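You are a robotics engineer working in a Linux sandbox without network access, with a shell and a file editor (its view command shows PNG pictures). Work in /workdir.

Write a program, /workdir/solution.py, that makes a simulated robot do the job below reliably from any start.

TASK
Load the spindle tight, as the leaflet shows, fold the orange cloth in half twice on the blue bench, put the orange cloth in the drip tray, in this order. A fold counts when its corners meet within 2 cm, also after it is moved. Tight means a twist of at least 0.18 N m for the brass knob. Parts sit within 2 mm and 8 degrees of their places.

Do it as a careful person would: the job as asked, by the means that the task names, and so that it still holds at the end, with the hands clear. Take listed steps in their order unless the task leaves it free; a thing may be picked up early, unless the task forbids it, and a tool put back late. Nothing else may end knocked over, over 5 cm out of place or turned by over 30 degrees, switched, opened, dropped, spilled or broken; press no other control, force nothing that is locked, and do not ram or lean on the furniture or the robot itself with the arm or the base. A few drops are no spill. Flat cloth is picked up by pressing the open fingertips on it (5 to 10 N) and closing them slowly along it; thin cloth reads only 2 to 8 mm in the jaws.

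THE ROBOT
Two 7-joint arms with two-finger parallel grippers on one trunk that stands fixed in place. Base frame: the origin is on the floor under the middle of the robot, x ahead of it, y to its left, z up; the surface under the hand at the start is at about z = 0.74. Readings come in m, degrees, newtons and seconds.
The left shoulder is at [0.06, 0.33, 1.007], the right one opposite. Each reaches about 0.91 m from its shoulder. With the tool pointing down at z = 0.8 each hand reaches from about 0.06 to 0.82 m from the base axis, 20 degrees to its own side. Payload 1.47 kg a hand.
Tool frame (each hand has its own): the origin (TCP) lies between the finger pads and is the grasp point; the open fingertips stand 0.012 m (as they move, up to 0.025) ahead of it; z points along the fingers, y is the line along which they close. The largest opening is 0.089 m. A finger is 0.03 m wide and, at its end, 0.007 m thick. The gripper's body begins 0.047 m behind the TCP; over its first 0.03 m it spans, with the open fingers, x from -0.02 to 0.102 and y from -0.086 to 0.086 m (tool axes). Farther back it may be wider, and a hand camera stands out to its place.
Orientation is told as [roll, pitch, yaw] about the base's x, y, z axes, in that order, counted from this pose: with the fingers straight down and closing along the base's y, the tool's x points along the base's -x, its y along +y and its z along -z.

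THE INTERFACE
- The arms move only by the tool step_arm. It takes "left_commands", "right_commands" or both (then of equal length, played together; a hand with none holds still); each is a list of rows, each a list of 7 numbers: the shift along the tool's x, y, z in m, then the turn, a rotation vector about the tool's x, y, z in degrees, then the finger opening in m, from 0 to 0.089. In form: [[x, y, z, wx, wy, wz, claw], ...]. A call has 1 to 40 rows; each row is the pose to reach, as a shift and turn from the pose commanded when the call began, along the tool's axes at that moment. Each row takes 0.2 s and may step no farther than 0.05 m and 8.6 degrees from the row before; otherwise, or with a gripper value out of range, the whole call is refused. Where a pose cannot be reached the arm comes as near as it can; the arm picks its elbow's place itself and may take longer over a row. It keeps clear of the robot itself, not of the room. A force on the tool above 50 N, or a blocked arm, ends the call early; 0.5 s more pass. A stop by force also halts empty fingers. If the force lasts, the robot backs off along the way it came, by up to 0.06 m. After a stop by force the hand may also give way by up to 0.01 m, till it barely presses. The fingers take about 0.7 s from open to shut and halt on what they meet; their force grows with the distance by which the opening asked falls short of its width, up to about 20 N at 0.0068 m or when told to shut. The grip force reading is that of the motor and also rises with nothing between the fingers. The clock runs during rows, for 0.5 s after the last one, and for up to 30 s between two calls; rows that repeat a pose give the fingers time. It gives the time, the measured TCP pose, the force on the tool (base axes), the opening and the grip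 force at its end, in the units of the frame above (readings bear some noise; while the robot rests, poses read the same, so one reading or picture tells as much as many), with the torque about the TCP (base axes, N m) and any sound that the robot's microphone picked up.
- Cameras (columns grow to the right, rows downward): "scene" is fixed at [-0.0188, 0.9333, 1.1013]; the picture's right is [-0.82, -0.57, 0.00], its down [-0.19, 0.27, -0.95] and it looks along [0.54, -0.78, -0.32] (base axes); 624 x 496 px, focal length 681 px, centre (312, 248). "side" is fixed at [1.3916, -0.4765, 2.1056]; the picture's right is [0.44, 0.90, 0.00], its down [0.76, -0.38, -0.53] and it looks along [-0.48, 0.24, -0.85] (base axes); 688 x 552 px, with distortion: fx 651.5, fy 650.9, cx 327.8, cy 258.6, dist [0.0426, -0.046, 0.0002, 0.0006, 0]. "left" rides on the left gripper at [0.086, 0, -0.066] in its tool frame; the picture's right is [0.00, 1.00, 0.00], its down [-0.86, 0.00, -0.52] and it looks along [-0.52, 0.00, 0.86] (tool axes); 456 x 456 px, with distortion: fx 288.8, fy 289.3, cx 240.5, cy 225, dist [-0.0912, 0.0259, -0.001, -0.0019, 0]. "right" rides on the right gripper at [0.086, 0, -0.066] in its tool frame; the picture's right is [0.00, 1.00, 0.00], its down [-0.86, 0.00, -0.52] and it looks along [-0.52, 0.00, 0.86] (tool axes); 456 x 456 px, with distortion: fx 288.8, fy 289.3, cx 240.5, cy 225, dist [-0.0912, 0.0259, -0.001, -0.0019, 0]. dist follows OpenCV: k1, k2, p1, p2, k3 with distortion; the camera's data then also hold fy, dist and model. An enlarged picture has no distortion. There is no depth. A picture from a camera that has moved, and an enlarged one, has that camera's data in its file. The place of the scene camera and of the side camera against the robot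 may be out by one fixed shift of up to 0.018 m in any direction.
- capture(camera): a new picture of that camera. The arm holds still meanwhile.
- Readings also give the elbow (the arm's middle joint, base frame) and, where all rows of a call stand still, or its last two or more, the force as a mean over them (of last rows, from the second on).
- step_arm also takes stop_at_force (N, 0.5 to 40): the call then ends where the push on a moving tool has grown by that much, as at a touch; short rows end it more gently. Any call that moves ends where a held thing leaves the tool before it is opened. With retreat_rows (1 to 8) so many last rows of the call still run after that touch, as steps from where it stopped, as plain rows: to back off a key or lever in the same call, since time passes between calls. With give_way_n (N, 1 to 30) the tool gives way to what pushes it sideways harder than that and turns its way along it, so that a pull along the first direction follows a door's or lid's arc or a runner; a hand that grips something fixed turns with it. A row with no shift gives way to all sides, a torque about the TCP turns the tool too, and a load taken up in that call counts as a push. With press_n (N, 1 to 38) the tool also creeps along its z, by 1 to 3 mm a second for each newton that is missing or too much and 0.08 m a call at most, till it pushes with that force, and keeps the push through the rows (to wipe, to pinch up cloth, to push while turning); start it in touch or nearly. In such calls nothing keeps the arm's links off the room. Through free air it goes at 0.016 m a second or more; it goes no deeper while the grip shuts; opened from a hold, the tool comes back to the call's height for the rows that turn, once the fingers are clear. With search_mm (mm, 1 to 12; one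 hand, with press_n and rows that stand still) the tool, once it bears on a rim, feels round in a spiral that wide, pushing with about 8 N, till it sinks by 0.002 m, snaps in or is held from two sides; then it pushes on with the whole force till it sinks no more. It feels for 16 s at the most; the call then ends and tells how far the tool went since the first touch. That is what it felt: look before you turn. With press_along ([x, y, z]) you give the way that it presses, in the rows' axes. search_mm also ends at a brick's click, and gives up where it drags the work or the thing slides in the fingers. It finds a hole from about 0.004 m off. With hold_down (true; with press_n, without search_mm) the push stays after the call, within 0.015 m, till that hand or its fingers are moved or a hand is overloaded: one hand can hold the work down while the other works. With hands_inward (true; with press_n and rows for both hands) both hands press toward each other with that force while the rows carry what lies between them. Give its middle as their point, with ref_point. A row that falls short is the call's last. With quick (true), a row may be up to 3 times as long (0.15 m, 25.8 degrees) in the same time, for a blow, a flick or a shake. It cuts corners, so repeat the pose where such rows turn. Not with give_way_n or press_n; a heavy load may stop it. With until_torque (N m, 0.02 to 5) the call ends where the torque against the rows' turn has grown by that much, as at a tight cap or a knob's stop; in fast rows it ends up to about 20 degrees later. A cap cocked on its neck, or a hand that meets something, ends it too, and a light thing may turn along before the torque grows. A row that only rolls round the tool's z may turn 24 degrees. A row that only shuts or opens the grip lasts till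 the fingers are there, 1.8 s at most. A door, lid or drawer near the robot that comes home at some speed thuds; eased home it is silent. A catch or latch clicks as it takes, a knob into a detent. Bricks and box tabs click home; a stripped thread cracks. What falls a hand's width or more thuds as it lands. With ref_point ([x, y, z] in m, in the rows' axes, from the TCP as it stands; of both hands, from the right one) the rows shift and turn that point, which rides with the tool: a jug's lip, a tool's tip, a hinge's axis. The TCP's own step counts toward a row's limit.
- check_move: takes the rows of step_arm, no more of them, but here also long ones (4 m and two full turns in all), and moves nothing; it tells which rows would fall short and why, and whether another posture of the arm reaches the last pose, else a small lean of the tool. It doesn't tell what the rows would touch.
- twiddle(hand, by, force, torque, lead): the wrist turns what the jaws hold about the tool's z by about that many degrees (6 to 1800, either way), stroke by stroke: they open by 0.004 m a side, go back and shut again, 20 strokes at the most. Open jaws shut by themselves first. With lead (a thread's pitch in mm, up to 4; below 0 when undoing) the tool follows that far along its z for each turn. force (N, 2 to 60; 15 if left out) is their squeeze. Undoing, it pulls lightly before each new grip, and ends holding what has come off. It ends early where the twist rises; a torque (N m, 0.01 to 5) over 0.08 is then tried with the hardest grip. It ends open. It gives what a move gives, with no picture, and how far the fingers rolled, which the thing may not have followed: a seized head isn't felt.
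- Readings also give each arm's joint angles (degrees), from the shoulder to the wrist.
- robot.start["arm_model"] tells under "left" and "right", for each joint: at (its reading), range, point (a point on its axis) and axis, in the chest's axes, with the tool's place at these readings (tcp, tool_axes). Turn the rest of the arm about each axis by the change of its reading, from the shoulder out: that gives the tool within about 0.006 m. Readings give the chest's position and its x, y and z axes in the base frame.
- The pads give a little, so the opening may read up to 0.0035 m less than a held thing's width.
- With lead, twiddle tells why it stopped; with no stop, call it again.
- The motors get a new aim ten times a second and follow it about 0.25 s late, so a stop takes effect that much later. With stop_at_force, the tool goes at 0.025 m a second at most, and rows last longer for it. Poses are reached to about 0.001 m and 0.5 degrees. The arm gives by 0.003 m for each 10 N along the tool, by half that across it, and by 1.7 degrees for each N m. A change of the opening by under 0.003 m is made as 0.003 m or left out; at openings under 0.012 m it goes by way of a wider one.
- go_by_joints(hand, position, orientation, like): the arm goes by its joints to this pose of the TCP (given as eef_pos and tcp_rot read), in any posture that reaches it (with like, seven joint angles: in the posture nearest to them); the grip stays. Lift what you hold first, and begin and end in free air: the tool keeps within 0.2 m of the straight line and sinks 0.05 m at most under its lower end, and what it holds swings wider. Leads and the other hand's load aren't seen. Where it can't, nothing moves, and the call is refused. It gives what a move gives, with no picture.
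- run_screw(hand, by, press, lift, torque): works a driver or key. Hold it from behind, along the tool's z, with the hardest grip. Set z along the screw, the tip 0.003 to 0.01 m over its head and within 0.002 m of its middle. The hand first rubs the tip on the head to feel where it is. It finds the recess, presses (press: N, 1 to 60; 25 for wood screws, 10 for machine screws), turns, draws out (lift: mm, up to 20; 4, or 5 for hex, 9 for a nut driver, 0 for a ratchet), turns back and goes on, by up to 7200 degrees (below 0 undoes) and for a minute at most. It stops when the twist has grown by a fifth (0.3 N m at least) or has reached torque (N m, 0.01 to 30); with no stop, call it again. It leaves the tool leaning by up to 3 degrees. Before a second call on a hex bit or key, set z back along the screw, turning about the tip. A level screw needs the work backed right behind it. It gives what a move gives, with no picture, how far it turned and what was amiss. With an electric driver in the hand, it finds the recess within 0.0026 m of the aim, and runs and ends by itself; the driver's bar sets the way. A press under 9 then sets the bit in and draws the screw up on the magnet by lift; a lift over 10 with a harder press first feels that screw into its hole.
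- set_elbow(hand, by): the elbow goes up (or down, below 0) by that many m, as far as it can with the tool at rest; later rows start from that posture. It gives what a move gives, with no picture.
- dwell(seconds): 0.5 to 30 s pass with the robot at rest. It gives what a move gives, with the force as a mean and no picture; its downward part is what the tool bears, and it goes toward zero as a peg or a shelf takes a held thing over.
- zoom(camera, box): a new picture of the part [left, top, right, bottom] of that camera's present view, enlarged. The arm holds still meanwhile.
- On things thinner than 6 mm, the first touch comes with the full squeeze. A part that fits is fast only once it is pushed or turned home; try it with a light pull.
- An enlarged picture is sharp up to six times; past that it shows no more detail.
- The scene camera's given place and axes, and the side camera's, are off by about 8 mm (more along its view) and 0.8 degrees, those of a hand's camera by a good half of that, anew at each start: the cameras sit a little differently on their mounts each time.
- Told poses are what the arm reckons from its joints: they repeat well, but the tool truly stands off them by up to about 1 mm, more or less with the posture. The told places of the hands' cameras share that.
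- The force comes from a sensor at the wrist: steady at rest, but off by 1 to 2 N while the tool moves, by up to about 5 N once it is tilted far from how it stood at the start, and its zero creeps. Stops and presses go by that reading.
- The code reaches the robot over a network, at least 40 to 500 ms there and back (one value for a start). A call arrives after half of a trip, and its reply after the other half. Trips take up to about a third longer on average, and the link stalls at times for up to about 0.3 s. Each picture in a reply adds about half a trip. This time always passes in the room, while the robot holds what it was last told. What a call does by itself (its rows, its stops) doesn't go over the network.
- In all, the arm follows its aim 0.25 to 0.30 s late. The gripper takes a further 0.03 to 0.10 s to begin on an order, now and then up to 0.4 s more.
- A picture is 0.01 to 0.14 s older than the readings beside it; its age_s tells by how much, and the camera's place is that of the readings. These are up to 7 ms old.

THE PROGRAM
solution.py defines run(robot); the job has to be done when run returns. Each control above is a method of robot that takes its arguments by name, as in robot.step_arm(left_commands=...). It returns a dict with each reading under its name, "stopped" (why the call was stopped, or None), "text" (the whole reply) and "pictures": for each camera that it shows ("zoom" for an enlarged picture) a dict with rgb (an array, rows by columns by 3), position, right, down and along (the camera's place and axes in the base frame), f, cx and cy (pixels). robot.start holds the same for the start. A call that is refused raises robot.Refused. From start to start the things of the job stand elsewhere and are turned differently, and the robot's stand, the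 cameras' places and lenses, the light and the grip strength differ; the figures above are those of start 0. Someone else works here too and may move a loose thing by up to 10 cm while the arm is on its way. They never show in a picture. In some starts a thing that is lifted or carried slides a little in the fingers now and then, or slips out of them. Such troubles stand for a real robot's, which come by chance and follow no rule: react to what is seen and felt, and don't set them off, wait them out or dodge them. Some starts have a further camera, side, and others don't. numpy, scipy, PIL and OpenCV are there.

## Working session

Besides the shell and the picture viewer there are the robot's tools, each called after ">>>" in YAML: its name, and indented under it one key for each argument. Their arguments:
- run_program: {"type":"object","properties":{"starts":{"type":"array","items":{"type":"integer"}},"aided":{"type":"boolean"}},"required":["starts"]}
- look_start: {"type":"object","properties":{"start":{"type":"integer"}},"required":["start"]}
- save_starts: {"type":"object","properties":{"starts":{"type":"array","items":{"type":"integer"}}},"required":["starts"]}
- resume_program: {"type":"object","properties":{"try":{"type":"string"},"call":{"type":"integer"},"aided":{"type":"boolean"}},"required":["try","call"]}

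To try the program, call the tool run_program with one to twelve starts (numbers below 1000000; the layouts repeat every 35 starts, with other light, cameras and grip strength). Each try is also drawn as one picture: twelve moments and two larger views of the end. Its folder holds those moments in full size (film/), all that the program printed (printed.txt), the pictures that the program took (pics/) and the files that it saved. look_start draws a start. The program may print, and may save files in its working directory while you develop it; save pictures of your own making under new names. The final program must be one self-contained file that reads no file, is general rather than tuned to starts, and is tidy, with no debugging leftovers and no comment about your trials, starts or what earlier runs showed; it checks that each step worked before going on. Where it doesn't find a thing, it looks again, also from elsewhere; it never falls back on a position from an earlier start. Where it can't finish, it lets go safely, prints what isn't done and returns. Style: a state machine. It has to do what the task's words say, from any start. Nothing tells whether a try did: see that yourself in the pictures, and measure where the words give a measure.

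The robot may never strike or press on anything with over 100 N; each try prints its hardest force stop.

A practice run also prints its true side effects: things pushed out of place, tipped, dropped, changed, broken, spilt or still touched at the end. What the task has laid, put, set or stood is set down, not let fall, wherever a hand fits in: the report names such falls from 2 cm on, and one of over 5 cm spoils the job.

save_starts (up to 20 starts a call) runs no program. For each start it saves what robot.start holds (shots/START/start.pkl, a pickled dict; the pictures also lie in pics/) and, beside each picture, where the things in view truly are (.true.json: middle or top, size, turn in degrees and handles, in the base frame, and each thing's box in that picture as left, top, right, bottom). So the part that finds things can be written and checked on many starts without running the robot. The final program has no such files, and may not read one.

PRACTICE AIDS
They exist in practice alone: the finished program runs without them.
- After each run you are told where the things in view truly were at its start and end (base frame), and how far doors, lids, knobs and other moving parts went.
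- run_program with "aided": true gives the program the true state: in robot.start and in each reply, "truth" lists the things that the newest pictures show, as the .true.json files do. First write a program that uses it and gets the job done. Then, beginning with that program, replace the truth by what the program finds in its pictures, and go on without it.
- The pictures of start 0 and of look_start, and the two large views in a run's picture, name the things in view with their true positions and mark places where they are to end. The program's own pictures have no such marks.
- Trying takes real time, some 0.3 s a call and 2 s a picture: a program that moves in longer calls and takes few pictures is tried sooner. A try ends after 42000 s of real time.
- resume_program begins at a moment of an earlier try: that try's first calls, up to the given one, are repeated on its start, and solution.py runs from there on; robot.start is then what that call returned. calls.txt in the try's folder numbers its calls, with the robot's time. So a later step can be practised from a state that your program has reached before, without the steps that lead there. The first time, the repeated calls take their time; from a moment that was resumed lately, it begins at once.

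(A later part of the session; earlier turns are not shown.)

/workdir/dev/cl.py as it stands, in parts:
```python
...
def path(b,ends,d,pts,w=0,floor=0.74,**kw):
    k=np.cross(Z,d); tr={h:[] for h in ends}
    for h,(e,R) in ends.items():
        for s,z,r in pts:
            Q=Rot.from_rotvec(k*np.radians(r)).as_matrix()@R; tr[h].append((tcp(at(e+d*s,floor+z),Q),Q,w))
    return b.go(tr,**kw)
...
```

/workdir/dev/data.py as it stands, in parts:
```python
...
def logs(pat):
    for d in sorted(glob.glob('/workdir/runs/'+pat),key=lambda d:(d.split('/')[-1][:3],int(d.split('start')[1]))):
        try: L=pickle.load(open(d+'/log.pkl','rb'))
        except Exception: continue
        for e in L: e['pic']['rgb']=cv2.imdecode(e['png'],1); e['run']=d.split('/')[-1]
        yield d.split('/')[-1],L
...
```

```bash
cd /workdir && cat src/b_view.py src/c_aided.py src/z_dev.py; cat bld; cat lg; cat dev/data.py; cat show.py
```

```text
# ---------------------------------------------------------------------------------------------
# Pictures
# ---------------------------------------------------------------------------------------------

class View:
    """A picture with its camera; `fix` is the mount's error (shift, turn) in the camera's axes."""

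    def __init__(self, picture, fix):
        self.picture, self.rgb = picture, picture['rgb']
        told = np.array([picture['right'], picture['down'], picture['along']], float).T
        self.centre = picture['position'] + told @ fix[:3]
        self.axes = told @ Rotation.from_rotvec(fix[3:]).as_matrix()
        self.focal = np.array([picture['f'], picture.get('fy', picture['f'])])
        self.middle = np.array([picture['cx'], picture['cy']])
        self.bend = np.array(picture.get('dist', np.zeros(5)), float)

    def pixels(self, points):
        local = (points - self.centre) @ self.axes
        x, y = np.moveaxis(np.clip(local[..., :2] / np.maximum(local[..., 2:], 1e-6), -3, 3), -1, 0)
        k1, k2, p1, p2, k3 = self.bend
        r2 = x * x + y * y
        radial = 1 + r2 * (k1 + r2 * (k2 + r2 * k3))
        bent = np.stack([x * radial + 2 * p1 * x * y + p2 * (r2 + 2 * x * x),
                         y * radial + 2 * p2 * x * y + p1 * (r2 + 2 * y * y)], -1)
        return bent * self.focal + self.middle

    def cast(self, points, z):
        """Where the sight lines through these points meet the level z."""
        ray = points - self.centre
        return self.centre + ray * ((z - self.centre[2]) / ray[..., 2:])


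class Eyes:
    """The hand cameras."""

    def __init__(self, arms):
        self.arms = arms
        self.fix = {hand: np.zeros(6) for hand in (LEFT, RIGHT)}

    def look(self, hand):
        return View(self.arms.call('capture', camera=hand)['pictures'][hand], self.fix[hand])

    def close_up(self, hand, point, size):
        """An enlarged picture of what lies within `size` of the point."""
        lens, axes = self.arms.robot.start['pictures'][hand], self.arms.axes(hand)
        sin, cos = np.sin(np.radians(CAMERA_TILT)), np.cos(np.radians(CAMERA_TILT))
        local = np.array([[0, 1, 0], [-cos, 0, -sin], [-sin, 0, cos]]) @ (
            axes.T @ (point - self.arms.point(hand)) - CAMERA_PLACE)
        middle = local[:2] / local[2] * lens['f'] + [lens['cx'], lens['cy']]
        half = min(lens['f'] * size / local[2], 220)
        middle = np.clip(middle, half, np.array(lens['rgb'].shape[1::-1]) - half)
        box = [int(round(value)) for value in (*(middle - half), *(middle + half))]
        return View(self.arms.call('zoom', camera=hand, box=box)['pictures']['zoom'], self.fix[hand])


class Leaflet(NamedTuple):
    """The ends of the leaflet's front edge on the bench."""
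    right: np.ndarray
    left: np.ndarray

    def distance(self, points):
        along = unit(self.left - self.right)
        offset = points - self.right
        side, depth, height = offset @ along, offset @ np.cross(along, UP), offset[:, 2]
        lean = np.radians(LEAFLET_LEAN)
        return np.max([height * np.sin(lean) - depth * np.cos(lean), depth - LEAFLET_DEPTH,
                       -side, side - np.linalg.norm(self.left - self.right),
                       height - LEAFLET_HEIGHT], axis=0).min()


NAMES = {'dipping spindle': DISC, 'white spacer': SPACER, 'large stator': LARGE, 'medium stator': MEDIUM, 'small stator': SMALL, 'brass knob': KNOB}
def find_things(views):
    out = []
    for v in views:
        for t in v.picture['truth']:
            if t['name'] in NAMES and (t['name'] == 'dipping spindle' or t['centre'][2] < 0.7535) and all(np.linalg.norm(o.place - at(t['centre'], BENCH)) > 0.01 for o in out): out.append(Thing(NAMES[t['name']], t['centre'])); t['tilt'] and note('TILTED', t)
    return out
def find_leaflet(views):
    t = [t for v in views for t in v.picture['truth'] if t['name'] == 'leaflet'][0]
    n = direction(t['yaw'] + 90); e = at(t['centre'], BENCH) - n * 0.0965; l = np.cross(UP, n)
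    return Leaflet(e - l * 0.21, e + l * 0.21)
def locate(view, kind, guess):
    tag(view, 'locate', kind=kind.name, guess=guess)
    c = [at(t['centre'], BENCH) for t in view.picture['truth'] if NAMES.get(t['name']) is kind and t['centre'][2] < 0.8]
    c = min(c, key=lambda p: np.linalg.norm(p - guess), default=None)
    if c is not None and np.linalg.norm(c - guess) > 0.004: note('MOVED', kind.name, c - guess)
    return c if c is not None and np.linalg.norm(c - guess) < 0.012 else None
def locate_held(view, kind, foot, axes):
    tag(view, 'held', kind=kind.name, guess=foot, axes=axes)
    c = [t for t in view.picture['truth'] if NAMES.get(t['name']) is kind and t['centre'][2] > 0.86]
    if c:
        e = np.array(c[0]['centre']) - UP * kind.height / 2 - foot
        note('held', kind.name, np.round(axes.T @ e * 1000, 1), c[0]['tilt'])
        if np.linalg.norm(e) > 0.0015: return foot + e
    return foot
def find_cloth(view):
    tag(view, 'cloth')
    t = [t for t in view.picture['truth'] if t['name'] == 'orange cloth'][0]
    C = np.array(t['own_corners']); C[:, 2] = BENCH; spread = np.linalg.norm(C[:, None] - C, axis=2)
    note('cloth', t['lies_open'], np.round(np.sort(spread, 1)[:, 1:].max(0) * 1000))
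    order = lambda C: C[np.argsort(np.mod(np.arctan2(*(C - C.mean(0))[:, 1::-1].T) - np.pi / 2, 2 * np.pi))]
    if spread.max() > 0.35: return order(C)
    if spread.max() > 0.2:
        a, b = C[C[:, 1] > C[:, 1].mean()].mean(0), C[C[:, 1] < C[:, 1].mean()].mean(0); n = np.cross(unit(a - b), UP); STATE['n'] = n
        return np.array([a - n * 0.146, b - n * 0.146, b, a])
    a = C.mean(0); n = STATE['n']; l = np.cross(UP, n)
    return np.array([a - n * 0.146, a - n * 0.146 - l * 0.143, a - l * 0.143, a])
def find_tray(view):
    tag(view, 'tray')
    t = [t for t in view.picture['truth'] if t['name'] == 'drip tray'][0]
    return at(t.get('top', t.get('centre')), BENCH), t['yaw']


import pickle, traceback
np.set_printoptions(precision=4, suppress=True, linewidth=200)
LOG = open('dbg.txt', 'w'); TRACE = open('trace.txt', 'w'); PICS = []; STATE = {}
def note(*a): print(*[round(float(x), 4) if isinstance(x, (float, np.floating)) else x for x in a], file=LOG, flush=True)
def tag(view, name, **k): view.picture['log'].update(tag=name, **k)
class Spy:
    def __init__(s, robot): s.r = robot; s.start = robot.start; s.Refused = robot.Refused; s.n = 0; s.last = robot.start
    def __getattr__(s, name):
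        def call(**k):
            try: r = getattr(s.r, name)(**k)
            except s.Refused as e: note('REFUSED', name, str(e)[:300]); raise
            s.n += 1
            if 'left_eef_pos' in r:
                s.last = r
                for h in ('left', 'right'):
                    if h + '_commands' in k or k.get('hand') == h: print(s.n, r['time_s'], name, h[0], len(k.get(h + '_commands', [])), {a: b for a, b in k.items() if a in ('press_n', 'stop_at_force', 'search_mm')} or '', r[h + '_eef_pos'], r[h + '_tcp_rot'], r[h + '_wrist_force'], r[h + '_gripper_width'], r[h + '_grip_force'], [round(x) for x in r[h + '_joint angles']], (r['stopped'] or '')[:40], file=TRACE, flush=True)
            if r.get('stopped') and 'as much as was asked' not in r['stopped'] and name != 'twiddle': note('  !', s.n, r['stopped'][:120])
            for x in r['text'].split('\n'):
                if x.startswith('sound') or 'heard' in x or 'microphone' in x: note('  sound', s.n, x[:100])
            if 'search_mm' in k: note('  search', s.n, [x for x in r['text'].split('\n') if not x.startswith(('left_', 'right_', 'time_s', 'chest')) and 'joints allow' not in x])
            if name in ('capture', 'zoom'):
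                p = r['pictures'][k['camera'] if name == 'capture' else 'zoom']; p['truth'] = r.get('truth')
                e = dict(n=s.n, cam=k['camera'], kind_of=name, state=STATE.get('state'), pic={a: b for a, b in p.items() if a not in ('rgb', 'truth')}, png=cv2.imencode('.png', p['rgb'])[1], truth=r.get('truth'),
                         read={a: b for a, b in s.last.items() if a.startswith(('left', 'right'))}); PICS.append(e); p['log'] = e
            return r
        return call
def traced(f):
    def g(self):
        STATE['state'] = f.__name__; note(f'[{self.robot.n}]', f.__name__, self.arms.reply['time_s']); return f(self)
    g.__name__ = f.__name__; return g
for _n in ('wake clear_hands survey calibrate fetch thread hold_base start_knob screw_down let_go_of_spindle fold_once fold_again stow').split():
    if hasattr(Job, _n): setattr(Job, _n, traced(getattr(Job, _n)))
def run(robot):
    spy = Spy(robot); job = Job(spy)
    try: (START(job) if 'START' in globals() else job.run())
    except Exception:
        note('\n'.join(x for x in traceback.format_exc().split('\n') if x.strip(' ~^'))[-330:])
    pickle.dump(PICS, open('log.pkl', 'wb'))
#!/bin/bash
# bld file...: joins src files into solution.py
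cd /workdir; f=""; for a in "$@"; do f="$f src/$a.py"; done; cat $f > solution.py; python3 -m py_compile solution.py
#!/usr/bin/env python3
"""lg RUN [grep-out regex]: compact debug logs"""
import sys,glob,re
for d in sorted(glob.glob(f'/workdir/runs/{sys.argv[1]}_start*'),key=lambda d:int(d.split('start')[1])):
    print('##',d.split('start')[1]); st=''
    for l in open(d+'/dbg.txt'):
        l=l.rstrip()
        if l.startswith('['): st=l.split(' ')[0]+l.split(' ')[1][:6]; continue
        if len(sys.argv)>2 and re.search(sys.argv[2],l): continue
        print(st,l[:200]); st=''
import pickle,glob,json,cv2,numpy as np,sys
sys.path.insert(0,'/workdir')
def src(*names):
    g={'note':lambda *a:None}
    exec(''.join(open(f'/workdir/src/{n}.py').read() for n in names),g); return g
def logs(pat):
    for d in sorted(glob.glob('/workdir/runs/'+pat),key=lambda d:(d.split('/')[-1][:3],int(d.split('start')[1]))):
        try: L=pickle.load(open(d+'/log.pkl','rb'))
        except Exception: continue
        for e in L: e['pic']['rgb']=cv2.imdecode(e['png'],1); e['run']=d.split('/')[-1]
        yield d.split('/')[-1],L
def shots(cam):
    for n in range(40):
        st=pickle.load(open(f'/workdir/shots/{n}/start.pkl','rb'))
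        yield n,st['pictures'][cam],json.load(open(f'/workdir/shots/{n}/pics/000_{cam}.true.json'))['things']
import sys,pickle,cv2,numpy as np,glob
def load(d): return pickle.load(open(d+'/log.pkl','rb'))
def img(e): return cv2.imdecode(e['png'],1)[...,::-1].copy()
def mont(ims,cols,S,name='v.png'):
    ims=[cv2.resize(i,(S,int(S*i.shape[0]/i.shape[1])),interpolation=cv2.INTER_AREA) for i in ims]; H=max(i.shape[0] for i in ims)
    ims=[np.vstack([i,np.zeros((H-i.shape[0],S,3),np.uint8)]) for i in ims]
    while len(ims)%cols: ims.append(ims[0]*0)
    cv2.imwrite(name,np.vstack([np.hstack(ims[i:i+cols]) for i in range(0,len(ims),cols)]))
if __name__=='__main__':
    ims=[]
    for d in sorted(glob.glob('runs/'+sys.argv[1])):
        L=load(d)
        for e in eval(sys.argv[2]):
            i=img(e); cv2.putText(i,f"{d.split('start')[1]}:{e['n']}",(4,26),0,0.9,(0,255,255),2); ims.append(i)
    mont(ims,int(sys.argv[3]),int(sys.argv[4]))
```

```bash
cd /workdir && cat src/d_job.py
```

```text
# ---------------------------------------------------------------------------------------------
# The job
# ---------------------------------------------------------------------------------------------

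class Job:
    """A state machine: each state does one step, checks it and returns the next state."""

    def __init__(self, robot):
        self.robot = robot
        self.arms = Arms(robot)
        self.eyes = Eyes(self.arms)
        self.loose, self.spindle, self.leaflet, self.tray = [], None, None, None
        self.loaded, self.stack_top = 0, BENCH + DISC.height
        self.calibrated = False
        self.held = None            # the held part's foot in the left tool's frame

    def run(self):
        state, failures = self.wake, 0
        while state:
            try:
                state = state()
            except Trouble as trouble:
                note('TROUBLE', trouble)
                failures += 1
                if failures > 4 or self.loaded == len(STACK) or state in (self.start_knob, self.screw_down):
                    raise
                state = self.clear_hands

    def clear_hands(self):
        arms = self.arms
        arms.take_reading(LEFT)
        if self.held is not None and arms.reply['left_grip_force'] > 8:
            raise RuntimeError('still held')
        self.held = None
        arms.go(LEFT, self.above(arms.aim[LEFT].opened(0.06)))
        return self.survey

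    # ----- moving about -----

    def clearance(self, pose, but=None):
        """The least distance between the hand and the things on the bench."""
        points = pose.outline()
        posts = [(thing.place, thing.kind.radius, BENCH + thing.kind.height)
                 for thing in self.loose if thing is not but]
        if self.spindle and self.spindle is not but:
            posts += [(self.spindle.place, DISC.radius, BENCH + DISC.height),
                      (self.spindle.place, 0.005, SHAFT_TIP)]
            top = BENCH + DISC.height
            for kind in STACK[:self.loaded]:
                top += kind.height
                posts.append((self.spindle.place, kind.radius, top))
        posts += [(shoulder, 0.07, 1.1) for shoulder in self.arms.shoulder.values()]
        gaps = [np.maximum(np.hypot(*(points - place)[:, :2].T) - radius, points[:, 2] - top).min()
                for place, radius, top in posts]
        return min(gaps + ([self.leaflet.distance(points)] if self.leaflet else []))

    def choose(self, hand, poses, but=None, yaw=None):
        """The reachable pose with the most room; of equally good ones, the upright one near `yaw`."""
        def merit(pose):
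            wanted = self.arms.aim[hand].yaw if yaw is None else yaw
            return (min(self.clearance(pose, but), 0.02) - 2e-4 * abs(pose.lean)
                    - 1e-5 * abs(pose.yaw - wanted))

        poses = [self.arms.wound(hand, pose) for pose in poses]
        poses = [pose for pose in poses
                 if self.arms.reaches(hand, pose) and self.arms.reaches(hand, self.above(pose))]
        best = max(poses, key=merit, default=None)
        if best is None or self.clearance(best, but) < 0:
            raise Trouble('no room for the hand')
        return best

    @staticmethod
    def above(pose, height=TRAVEL):
        tips = pose.point + pose.axes[:, 2] * finger_reach(pose.width)
        return pose.moved(UP * max(0.0, height - tips[2]))

    def travel(self, goals, **options):
        """Lifts the hands clear of everything and takes them over their goals."""
        paths = {}
        for hand, goal in goals.items():
            start = self.arms.aim[hand]
            paths[hand] = [self.above(start), self.above(self.arms.wound(hand, goal))]
        self.arms.sweep(paths, **options)

    def park(self, hand):
        shoulder = self.arms.shoulder[hand]
        return Pose(shoulder + [0.26, 0.12 * np.sign(shoulder[1]), 0.05], 180.0, 0.0, 0.04)

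    def overlook(self, hand, point, lean=-CAMERA_TILT, distance=0.43):
        """A picture of the surroundings of a point, from high above it."""
        yaw = self.arms.azimuth(hand, point) + 180
        sight = np.array([-np.sin(np.radians(CAMERA_TILT)), 0.0, np.cos(np.radians(CAMERA_TILT))])
        pose = Pose.placing(CAMERA_PLACE + distance * sight, at(point, BENCH), yaw, lean, 0.089)
        while not self.arms.reaches(hand, pose):
            pose = pose.moved(direction(yaw) * 0.02)
        self.travel({hand: pose})
        return self.eyes.look(hand)

    # ----- finding things -----

    def wake(self):
        for hand in (RIGHT, LEFT):
            self.arms.swing(hand, self.park(hand))
        return self.survey

    def survey(self):
        views = [self.overlook(LEFT, [0.36, 0.25, BENCH], lean=-12.0),
                 self.overlook(LEFT, [0.56, 0.25, BENCH])]
        self.leaflet = find_leaflet(views)
        things = find_things(views)
        self.spindle = next(thing for thing in things if thing.kind is DISC)
        self.loose = [thing for thing in things if thing.kind is not DISC]
        return self.fetch if self.calibrated else self.calibrate

    def calibrate(self):
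        self.calibrated = True
        target = next(thing for thing in self.loose if thing.kind is LARGE)
        for turn, lean in ((180, 0), (90, 0), (25, 22), (270, 0), (335, 22)):
            pose = Pose.tips(at(target.place, TRAVEL), self.arms.azimuth(LEFT, target.place) + turn, lean, 0.089)
            if self.arms.reaches(LEFT, pose) and self.clearance(pose) > 0.01:
                self.travel({LEFT: pose})
                self.spot(target)
        return self.fetch

    def spot(self, thing):
        """Looks closely at a thing and brings its place up to date; tells how far that moved."""
        view = self.eyes.close_up(LEFT, at(thing.place, BENCH + thing.kind.height / 2),
                                  thing.kind.radius + 0.03)
        place = locate(view, thing.kind, thing.place)
        if place is None:
            raise Trouble(f'the {thing.kind.name} is not where it was')
        shift, thing.place = place - thing.place, place
        return shift

    # ----- loading the spindle -----

    def grasp_for(self, part):
        """The pose that grips a part, with the fingers still open round it."""
        kind, width = part.kind, 2 * part.kind.radius
        if kind is KNOB:
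            leans = [0.0]
        elif self.stack_top < SHAFT_TIP - 0.07:
            leans = [22.0]          # lets the shaft pass beside the palm
        else:
            leans = [0.0, 22.0]
        poses = []
        for yaw, lean in product(np.arange(0.0, 360.0, 10.0), leans):
            height = 0.011 if kind is KNOB else 0.0068 if lean else 0.003
            poses.append(Pose.placing([0.0, 0.0, finger_reach(width)], part.place + UP * height,
                                      yaw, lean, width + 0.016))
        return self.choose(LEFT, poses, but=part)

    def fetch(self):
        arms, kind = self.arms, STACK[self.loaded]
        part = max((thing for thing in self.loose if thing.kind is kind),
                   key=lambda thing: np.linalg.norm(thing.place - self.spindle.place))
        grasp = self.grasp_for(part)
        self.travel({LEFT: grasp})
        grasp = grasp.moved(self.spot(part))
        arms.settle(LEFT, self.above(grasp, BENCH + kind.height + 0.025))
        grasp = grasp.moved(self.spot(part))
        arms.settle(LEFT, self.above(grasp, BENCH + kind.height + 0.01))
        if arms.move(LEFT, grasp, stop_at_force=6):
            raise Trouble('the fingers met something')
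        arms.grip(LEFT, 0.0 if kind is KNOB else 2 * kind.radius - 0.008)
        if abs(arms.width(LEFT) - 2 * kind.radius) > 0.0025:
            raise Trouble(f'that is not the {kind.name}')
        self.held = arms.axes(LEFT).T @ (part.place - arms.point(LEFT)) * [1, 0, 1]
        self.loose.remove(part)
        arms.go(LEFT, self.above(arms.aim[LEFT], TRAVEL + 0.01), step=0.025)
        return self.hold_base if kind is KNOB else self.thread

    def carrying(self, height, yaw=None):
        """The pose that has the held part's foot on the spindle's axis at this height."""
        aim = self.arms.aim[LEFT]
        return Pose.placing(self.held, at(self.spindle.place, height),
                            aim.yaw if yaw is None else yaw, aim.lean, aim.width)

    def line_up(self, pose):
        """Brings the held part over the shaft and sees where both are."""
        kind = STACK[self.loaded]
        self.travel({LEFT: pose})
        self.spot(self.spindle)
        foot = self.arms.point(LEFT) + self.arms.axes(LEFT) @ self.held
        view = self.eyes.close_up(LEFT, foot + UP * kind.height / 2, kind.radius + 0.015)
        seen = locate_held(view, kind, foot, self.arms.axes(LEFT))
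        self.held = self.arms.axes(LEFT).T @ (seen - self.arms.point(LEFT)) * [1, 0, 1]

    def foot_height(self):
        return (self.arms.point(LEFT) + self.arms.axes(LEFT) @ self.held)[2]

    def feel_for_hole(self):
        down = self.arms.aim[LEFT].axes.T @ -UP
        self.arms.move(LEFT, self.arms.aim[LEFT], hold=3, press_n=5, search_mm=4,
                       press_along=down.tolist())

    def thread(self):
        arms, kind = self.arms, STACK[self.loaded]
        self.line_up(self.choose(LEFT, [self.carrying(self.stack_top, yaw)
                                        for yaw in np.arange(0.0, 360.0, 10.0)], but=self.spindle))
        arms.settle(LEFT, self.carrying(SHAFT_TIP + 0.004))
        if arms.move(LEFT, self.carrying(SHAFT_TIP - 0.016), stop_at_force=3):
            self.feel_for_hole()
        arms.move(LEFT, arms.aim[LEFT].moved(UP * (self.stack_top - 0.004 - self.foot_height())),
                  stop_at_force=4)
        note('seat', self.foot_height() - self.stack_top)
        if abs(self.foot_height() - self.stack_top) > 0.002:
            self.eyes.close_up(LEFT, at(self.spindle.place, self.stack_top), 0.04)
            note('  truth', [(t['name'], t['centre'], t['tilt']) for t in PICS[-1]['truth'] if t['name'] in NAMES and t['centre'][2] > self.stack_top], arms.point(LEFT) + arms.axes(LEFT) @ self.held)
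        if abs(self.foot_height() - self.stack_top) > 0.009:
            raise Trouble(f'the {kind.name} does not go down the shaft')
        arms.grip(LEFT, 2 * kind.radius + 0.012)
        self.held, self.loaded, self.stack_top = None, self.loaded + 1, self.stack_top + kind.height - 0.0003
        arms.go(LEFT, self.above(arms.aim[LEFT]), step=0.025)
        return self.fetch

    def hold_base(self):
        """The right hand's fingertips press on the foot of the spindle, either side of the stack."""
        arms = self.arms
        azimuth = arms.azimuth(RIGHT, self.spindle.place)
        self.travel({LEFT: self.carrying(TRAVEL, azimuth + 180)})
        self.spot(self.spindle)
        ahead = direction(azimuth)
        hold = Pose.placing([-0.015, 0.0, finger_reach(0.054)],
                            at(self.spindle.place, BENCH + DISC.height) - ahead * 0.016,
                            azimuth + 180, -64.0, 0.054)
        arms.swing(RIGHT, hold.moved(UP * 0.2 - ahead * 0.15), wrist=-55)
        arms.settle(RIGHT, hold.moved(UP * 0.008 - ahead * 0.07))
        if arms.move(RIGHT, hold.moved(UP * 0.008), stop_at_force=4):
            raise Trouble('the right hand met the stack')
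        arms.move(RIGHT, hold.moved(-UP * 0.006), stop_at_force=3)
        if abs(arms.point(RIGHT)[2] - hold.point[2]) > 0.003:
            raise Trouble('the right hand missed the foot of the spindle')
        arms.move(RIGHT, arms.aim[RIGHT], hold=8, press_n=20, hold_down=True,
                  press_along=(hold.axes.T @ -UP).tolist())
        return self.start_knob

    def start_knob(self):
        arms = self.arms
        self.line_up(self.carrying(TRAVEL))
        stop = arms.azimuth(LEFT, self.spindle.place)
        arms.settle(LEFT, self.carrying(SHAFT_TIP + 0.015, stop + 340))
        arms.settle(LEFT, self.carrying(SHAFT_TIP + 0.004))
        free = arms.lift_force(LEFT)
        arms.move(LEFT, self.carrying(SHAFT_TIP - 0.008), stop_at_force=3)
        note('knob touch', self.foot_height())
        for _ in range(2):
            aim = arms.aim[LEFT]
            arms.move(LEFT, aim._replace(yaw=aim.yaw - 150), press_n=4)
            note('knob turned', self.foot_height())
        aim = arms.aim[LEFT]
        arms.move(LEFT, aim.moved(UP * 0.003), hold=3)
        note('pull', arms.lift_force(LEFT) - free, self.foot_height())
        arms.move(LEFT, aim.moved(UP * 0.001))
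        return self.screw_down

    def twiddle(self, angle, torque):
        reply = self.arms.call('twiddle', hand=LEFT, by=angle, torque=torque, lead=THREAD_PITCH_MM, force=15 if torque < 0.15 else 60)
        self.arms.take_reading(LEFT)
        self.arms.aim[LEFT] = self.arms.wound(LEFT, self.arms.aim[LEFT].opened(self.arms.width(LEFT)))
        note('twiddle', angle, torque, self.foot_height(), reply['text'][-130:].replace('\n', '|'), reply['left_joint angles'])
        return 'torque' in (reply['stopped'] or '')

    def screw_down(self):
        for _ in range(4):
            if self.twiddle(1080, 0.1):
                break
        self.twiddle(120, 0.21)
        self.twiddle(120, 0.3)
        self.held, self.loaded = None, len(STACK)
        return self.let_go_of_spindle

    def let_go_of_spindle(self):
        arms = self.arms
        arms.go(LEFT, self.above(arms.aim[LEFT], TRAVEL + 0.03))
        hold = arms.aim[RIGHT]
        back = direction(hold.yaw)
        arms.move(RIGHT, hold.moved(UP * 0.012), step=0.004, hold=1)
        arms.take_reading(RIGHT)
        arms.go(RIGHT, hold.moved(UP * 0.012 + back * 0.07), step=0.015)
        arms.go(RIGHT, hold.moved(UP * 0.2 + back * 0.15))
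        arms.swing(RIGHT, self.park(RIGHT))
        self.spot(self.spindle)
        return self.fold_once

    # ----- folding the cloth -----

    def see_cloth(self, near):
        view = self.overlook(LEFT, near, lean=-22.0)
        corners = find_cloth(view)
        middle = corners.mean(0)
        view = self.overlook(LEFT, middle - 0.05 * unit(at(middle - self.arms.shoulder[LEFT], 0)))
        return find_cloth(view)

    def pinch(self, poses, press, shift=np.zeros(3)):
        """Presses the open fingers on the cloth and shuts them slowly along it."""
        arms = self.arms
        arms.sweep({hand: [pose.moved(UP * 0.012)] for hand, pose in poses.items()})
        arms.play({hand: [arms.aim[hand]] for hand in poses}, hold=6, press_n=press)
        if arms.play({hand: [arms.aim[hand].moved(shift).opened(0.0)] for hand in poses},
                     ramp=12, hold=2, press_n=press):
            arms.play({hand: [arms.aim[hand].opened(0.0)] for hand in poses}, hold=2)
        note('pinch', [arms.width(hand) for hand in poses])

    def drape(self, grips, way, stations, width=0.0, **options):
        """Takes the fingertips through (distance along `way`, height) stations."""
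        self.arms.sweep({hand: [Pose.tips(at(point + way * far, BENCH + high), yaw, lean, 0.0).opened(width)
                                for far, high in stations]
                         for hand, (point, yaw, lean) in grips.items()}, **options)

    def fold_once(self):
        arms = self.arms
        near_left, near_right, far_right, far_left = corners = self.see_cloth(np.array([0.46, -0.08, BENCH]))
        ahead = unit(far_right + far_left - near_right - near_left)
        left, middle, yaw = np.cross(UP, ahead), corners.mean(0), heading(ahead)
        poses = {LEFT: Pose.tips((near_left + far_left) / 2 - left * 0.016, yaw + 90, 0.0, 0.04),
                 RIGHT: Pose.tips((near_right + far_right) / 2 + left * 0.016, yaw + 270, 0.0, 0.04)}
        self.travel({LEFT: poses[LEFT]})
        self.travel({RIGHT: poses[RIGHT]})
        self.pinch(poses, 7)
        crease = np.clip(0.41 - middle[0], -0.13, -0.03)
        grips = {hand: (middle + ahead * crease + left * side * 0.131, poses[hand].yaw, 0.0)
                 for hand, side in ((LEFT, 1), (RIGHT, -1))}
        self.drape(grips, -ahead, [(crease, 0.156)], step=0.02)
        self.drape(grips, -ahead, [(-0.178, 0.158)], step=0.02, hold=2)
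        self.drape(grips, -ahead, [(-0.035, 0.02), (0.0, 0.008)], step=0.015)
        self.drape(grips, -ahead, [(0.01, 0.008), (0.03, 0.011)], width=0.02, ramp=3)
        arms.sweep({hand: [self.above(arms.aim[hand].opened(0.03))] for hand in grips})
        self.travel({RIGHT: self.park(RIGHT)})
        self.cloth = middle + ahead * (crease + 0.073)
        return self.fold_again

    def fold_again(self):
        arms = self.arms
        near_left, near_right, far_right, far_left = corners = self.see_cloth(self.cloth)
        left = unit(near_left + far_left - near_right - far_right)
        ahead = np.cross(left, UP)
        yaw, edge = heading(ahead), (far_left + far_right) / 2
        points = {LEFT: edge - ahead * 0.143, RIGHT: edge}
        poses = {LEFT: Pose.tips(points[LEFT], yaw, 18.0, 0.04), RIGHT: Pose.tips(points[RIGHT], yaw + 180, 18.0, 0.04)}
        self.travel({LEFT: poses[LEFT]})
        self.travel({RIGHT: poses[RIGHT]})
        self.pinch(poses, 5)
        grips = {hand: (points[hand] + left * 0.04, poses[hand].yaw, 18.0) for hand in poses}
        self.drape(grips, -left, [(0.04, 0.16)], step=0.02)
        self.drape(grips, -left, [(-0.02, 0.16), (-0.10, 0.16)], step=0.02, hold=3)
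        self.drape(grips, -left, [(-0.08, 0.135), (-0.026, 0.12), (0.034, 0.06), (0.075, 0.015)], step=0.012)
        self.drape(grips, -left, [(0.075, 0.015)], width=0.022, hold=1)
        self.drape(grips, -left, [(0.105, 0.025), (0.115, 0.15)], width=0.022, step=0.015)
        self.travel({RIGHT: self.park(RIGHT)})
        self.cloth = corners.mean(0) + left * 0.04
        return self.stow

    def stow(self):
        arms = self.arms
        near_left, near_right, far_right, far_left = corners = self.see_cloth(self.cloth)
        self.travel({LEFT: self.park(LEFT)})
        self.overlook(RIGHT, [0.45, -0.42, BENCH], lean=-22.0)
        centre, turn = find_tray(self.overlook(RIGHT, [0.48, -0.42, BENCH]))
        ahead = unit(far_right - near_right)
        left, yaw = np.cross(UP, ahead), heading(ahead) + 180
        start = (near_right + far_right) / 2 + left * 0.03
        pose = Pose.tips(start - left * 0.02, yaw, 0.0, 0.04)
        self.travel({RIGHT: pose})
        self.pinch({RIGHT: pose}, 4, shift=left * 0.02)
        turn = (turn + 45) % 90 - 45
        way = direction(turn - 90)
        end = centre + way * 0.05
        pull = 0.4 * np.linalg.norm(end - start)
        knots = np.array([start, start - left * pull * 0.5, end - way * pull * 1.3, end])
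        path = []
        for t in np.linspace(0, 1, 12):
            point = np.array([(1 - t) ** 3, 3 * (1 - t) ** 2 * t, 3 * (1 - t) * t * t, t ** 3]) @ knots
            path.append(Pose.tips(at(point, BENCH + min(0.05, 0.026 + t * 0.6)),
                                  yaw + (turn + 180 - yaw) * min(1, 1.5 * t), 0.0, 0.0))
        arms.go(RIGHT, *path, step=0.015)
        down = Pose.tips(at(end + way * 0.01, BENCH + 0.02), turn + 180, 0.0, 0.0)
        arms.go(RIGHT, down, step=0.01)
        arms.grip(RIGHT, 0.03)
        arms.go(RIGHT, down.opened(0.03).moved(way * 0.02 + UP * 0.02))
        find_cloth(self.overlook(RIGHT, centre - 0.05 * unit(at(centre - arms.shoulder[RIGHT], 0))))
        return None


def run(robot):
    Job(robot).run()
```

```bash
cd /workdir && python3 - <<'E'
import sys; sys.path.insert(0,'dev')
from data import *
for name,L in logs('031_*'):
    print(name,len(L),[(e['n'],e['state'][:5],e['kind_of'][0],e.get('tag')) for e in L][:12] if name.endswith('t1') else '')
    if name.endswith('t0'):
        print([(e['n'],e['state'][:6],e['kind_of'][0],e.get('tag'),e.get('kind'),e['pic']['rgb'].shape[:2]) for e in L])
        print(L[0]['truth'])
E
python3 show.py '031_*' 'L[:2]' 4 456
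```

```text
031_start0 50 
[(4, 'survey', 'c', None, None, (456, 456)), (6, 'survey', 'c', None, None, (456, 456)), (8, 'calibr', 'z', 'locate', 'large stator', (456, 456)), (10, 'calibr', 'z', 'locate', 'large stator', (456, 456)), (12, 'calibr', 'z', 'locate', 'large stator', (456, 456)), (15, 'calibr', 'z', 'locate', 'large stator', (456, 456)), (17, 'calibr', 'z', 'locate', 'large stator', (456, 456)), (19, 'fetch', 'z', 'locate', 'spacer', (456, 456)), (21, 'fetch', 'z', 'locate', 'spacer', (456, 456)), (28, 'thread', 'z', 'locate', 'spindle', (456, 456)), (29, 'thread', 'z', 'held', 'spacer', (456, 456)), (37, 'fetch', 'z', 'locate', 'large stator', (456, 456)), (40, 'fetch', 'z', 'locate', 'large stator', (456, 456)), (46, 'thread', 'z', 'locate', 'spindle', (456, 456)), (47, 'thread', 'z', 'held', 'large stator', (456, 456)), (56, 'fetch', 'z', 'locate', 'spacer', (456, 456)), (59, 'fetch', 'z', 'locate', 'spacer', (456, 456)), (66, 'thread', 'z', 'locate', 'spindle', (456, 456)), (67, 'thread', 'z', 'held', 'spacer', (456, 456)), (75, 'fetch', 'z', 'locate', 'medium stator', (456, 456)), (78, 'fetch', 'z', 'locate', 'medium stator', (456, 456)), (82, 'survey', 'c', None, None, (456, 456)), (84, 'survey', 'c', None, None, (456, 456)), (86, 'fetch', 'z', 'locate', 'medium stator', (456, 456)), (88, 'fetch', 'z', 'locate', 'medium stator', (456, 456)), (95, 'thread', 'z', 'locate', 'spindle', (456, 456)), (96, 'thread', 'z', 'held', 'medium stator', (456, 456)), (104, 'fetch', 'z', 'locate', 'spacer', (456, 456)), (107, 'fetch', 'z', 'locate', 'spacer', (456, 456)), (114, 'thread', 'z', 'locate', 'spindle', (456, 456)), (115, 'thread', 'z', 'held', 'spacer', (456, 456)), (122, 'fetch', 'z', 'locate', 'small stator', (456, 456)), (125, 'fetch', 'z', 'locate', 'small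 stator', (456, 456)), (131, 'thread', 'z', 'locate', 'spindle', (456, 456)), (132, 'thread', 'z', 'held', 'small stator', (456, 456)), (140, 'fetch', 'z', 'locate', 'knob', (456, 456)), (143, 'fetch', 'z', 'locate', 'knob', (456, 456)), (149, 'hold_b', 'z', 'locate', 'spindle', (456, 456)), (156, 'start_', 'z', 'locate', 'spindle', (456, 456)), (157, 'start_', 'z', 'held', 'knob', (456, 456)), (176, 'let_go', 'z', 'locate', 'spindle', (456, 456)), (178, 'fold_o', 'c', 'cloth', None, (456, 456)), (180, 'fold_o', 'c', 'cloth', None, (456, 456)), (193, 'fold_a', 'c', 'cloth', None, (456, 456)), (195, 'fold_a', 'c', 'cloth', None, (456, 456)), (208, 'stow', 'c', 'cloth', None, (456, 456)), (210, 'stow', 'c', 'cloth', None, (456, 456)), (213, 'stow', 'c', None, None, (456, 456)), (215, 'stow', 'c', 'tray', None, (456, 456)), (225, 'stow', 'c', 'cloth', None, (456, 456))]
[{'name': 'dipping spindle', 'centre': [0.558, 0.13, 0.795], 'size': [0.072, 0.07, 0.11], 'yaw': -176.0, 'tilt': 0, 'foot_top_z': [0.74, 0.85]}, {'name': 'white spacer', 'centre': [0.641, 0.12, 0.747], 'size': [0.016, 0.016, 0.014], 'yaw': -160.0, 'tilt': 0, 'foot_top_z': [0.74, 0.754]}, {'name': 'large stator', 'centre': [0.415, 0.253, 0.75], 'size': [0.048, 0.048, 0.02], 'yaw': 59.0, 'tilt': 0, 'foot_top_z': [0.74, 0.76]}, {'name': 'white spacer', 'centre': [0.626, 0.206, 0.747], 'size': [0.016, 0.016, 0.014], 'yaw': 55.0, 'tilt': 0, 'foot_top_z': [0.74, 0.754]}, {'name': 'medium stator', 'centre': [0.47, 0.134, 0.748], 'size': [0.04, 0.04, 0.017], 'yaw': 82.0, 'tilt': 0, 'foot_top_z': [0.74, 0.757]}, {'name': 'white spacer', 'centre': [0.566, 0.404, 0.747], 'size': [0.016, 0.016, 0.014], 'yaw': -103.0, 'tilt': 0, 'foot_top_z': [0.74, 0.754]}, {'name': 'small stator', 'centre': [0.426, 0.331, 0.747], 'size':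 [0.032, 0.032, 0.015], 'yaw': -12.0, 'tilt': 0, 'foot_top_z': [0.74, 0.755]}, {'name': 'brass knob', 'centre': [0.355, 0.401, 0.751], 'size': [0.026, 0.026, 0.023], 'yaw': -77.0, 'tilt': 0, 'foot_top_z': [0.74, 0.763]}, {'name': 'orange cloth', 'centre': [0.455, -0.135, 0.741], 'corners': [[0.299, -0.271, 0.741], [0.596, -0.287, 0.741], [0.608, -0.003, 0.741], [0.314, 0.017, 0.741]], 'top_z': 0.752, 'own_corners': [[0.314, 0.017, 0.741], [0.299, -0.271, 0.741], [0.596, -0.287, 0.741], [0.608, -0.003, 0.741]], 'lies_open': 1.0}, {'name': 'blue bench', 'top': [0.6, -0.1, 0.74], 'size': [1.18, 0.68], 'yaw': -90.0}, {'name': 'drip tray', 'top': [0.495, -0.453, 0.744], 'size': [0.219, 0.219], 'yaw': -82.0}, {'name': 'drip tray', 'centre': [0.495, -0.453, 0.75], 'size': [0.225, 0.225, 0.02], 'yaw': -82.0, 'tilt': 0, 'foot_top_z': [0.74, 0.76]}]
031_start1 36 [(4, 'surve', 'c', None), (6, 'surve', 'c', None), (8, 'calib', 'z', 'locate'), (10, 'calib', 'z', 'locate'), (12, 'calib', 'z', 'locate'), (15, 'calib', 'z', 'locate'), (17, 'calib', 'z', 'locate'), (19, 'fetch', 'z', 'locate'), (21, 'fetch', 'z', 'locate'), (28, 'threa', 'z', 'locate'), (29, 'threa', 'z', 'held'), (37, 'fetch', 'z', 'locate')]
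031_start3 32 
031_start5 40 
031_start14 24 
031_start25 37 
```

View /workdir/v.png

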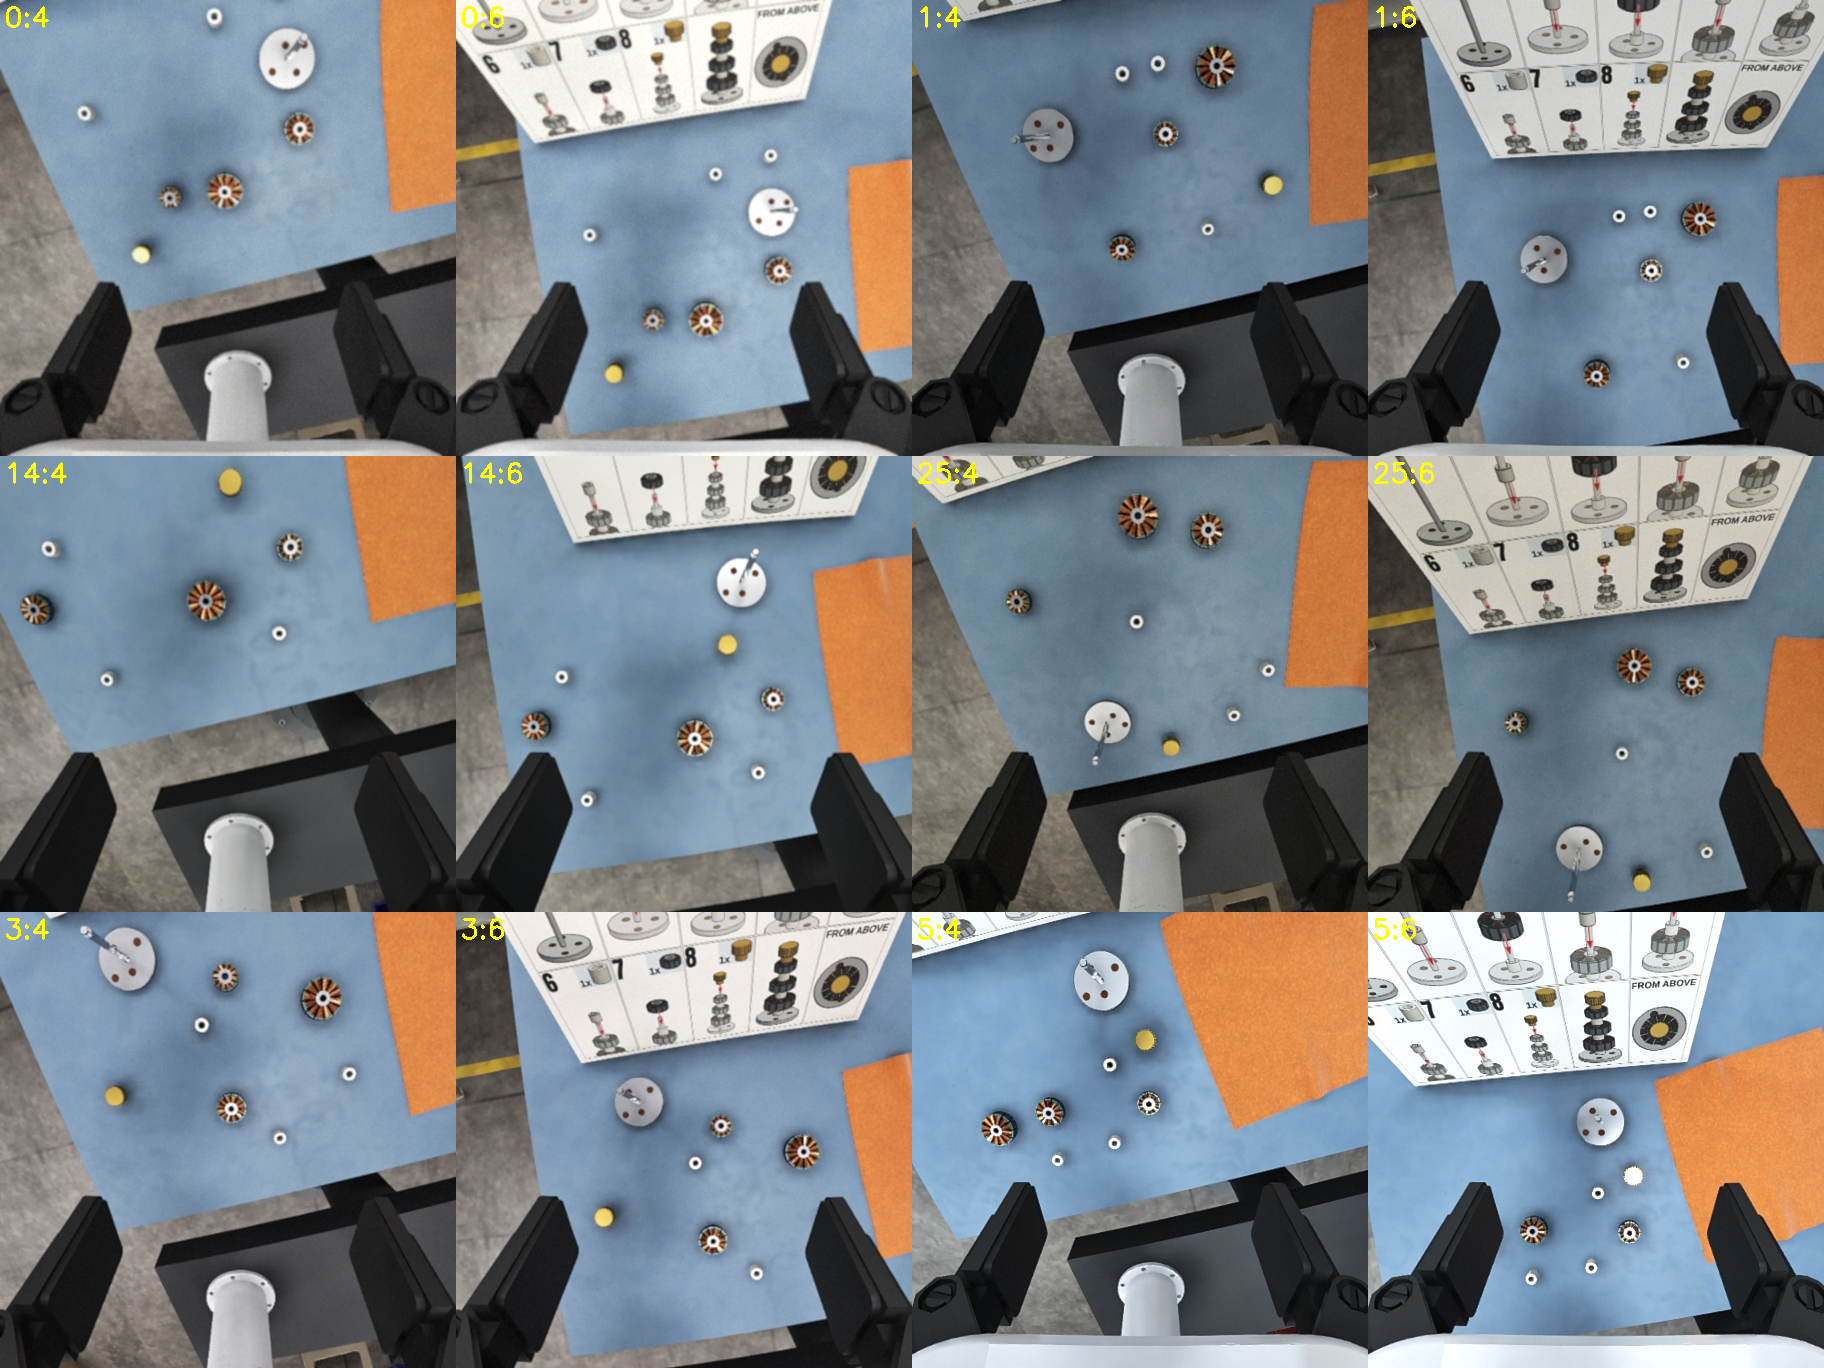

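```bash
cd /workdir && python3 show.py '031_start0' 'L[2:41]' 8 228
```

```text
(no output)
```

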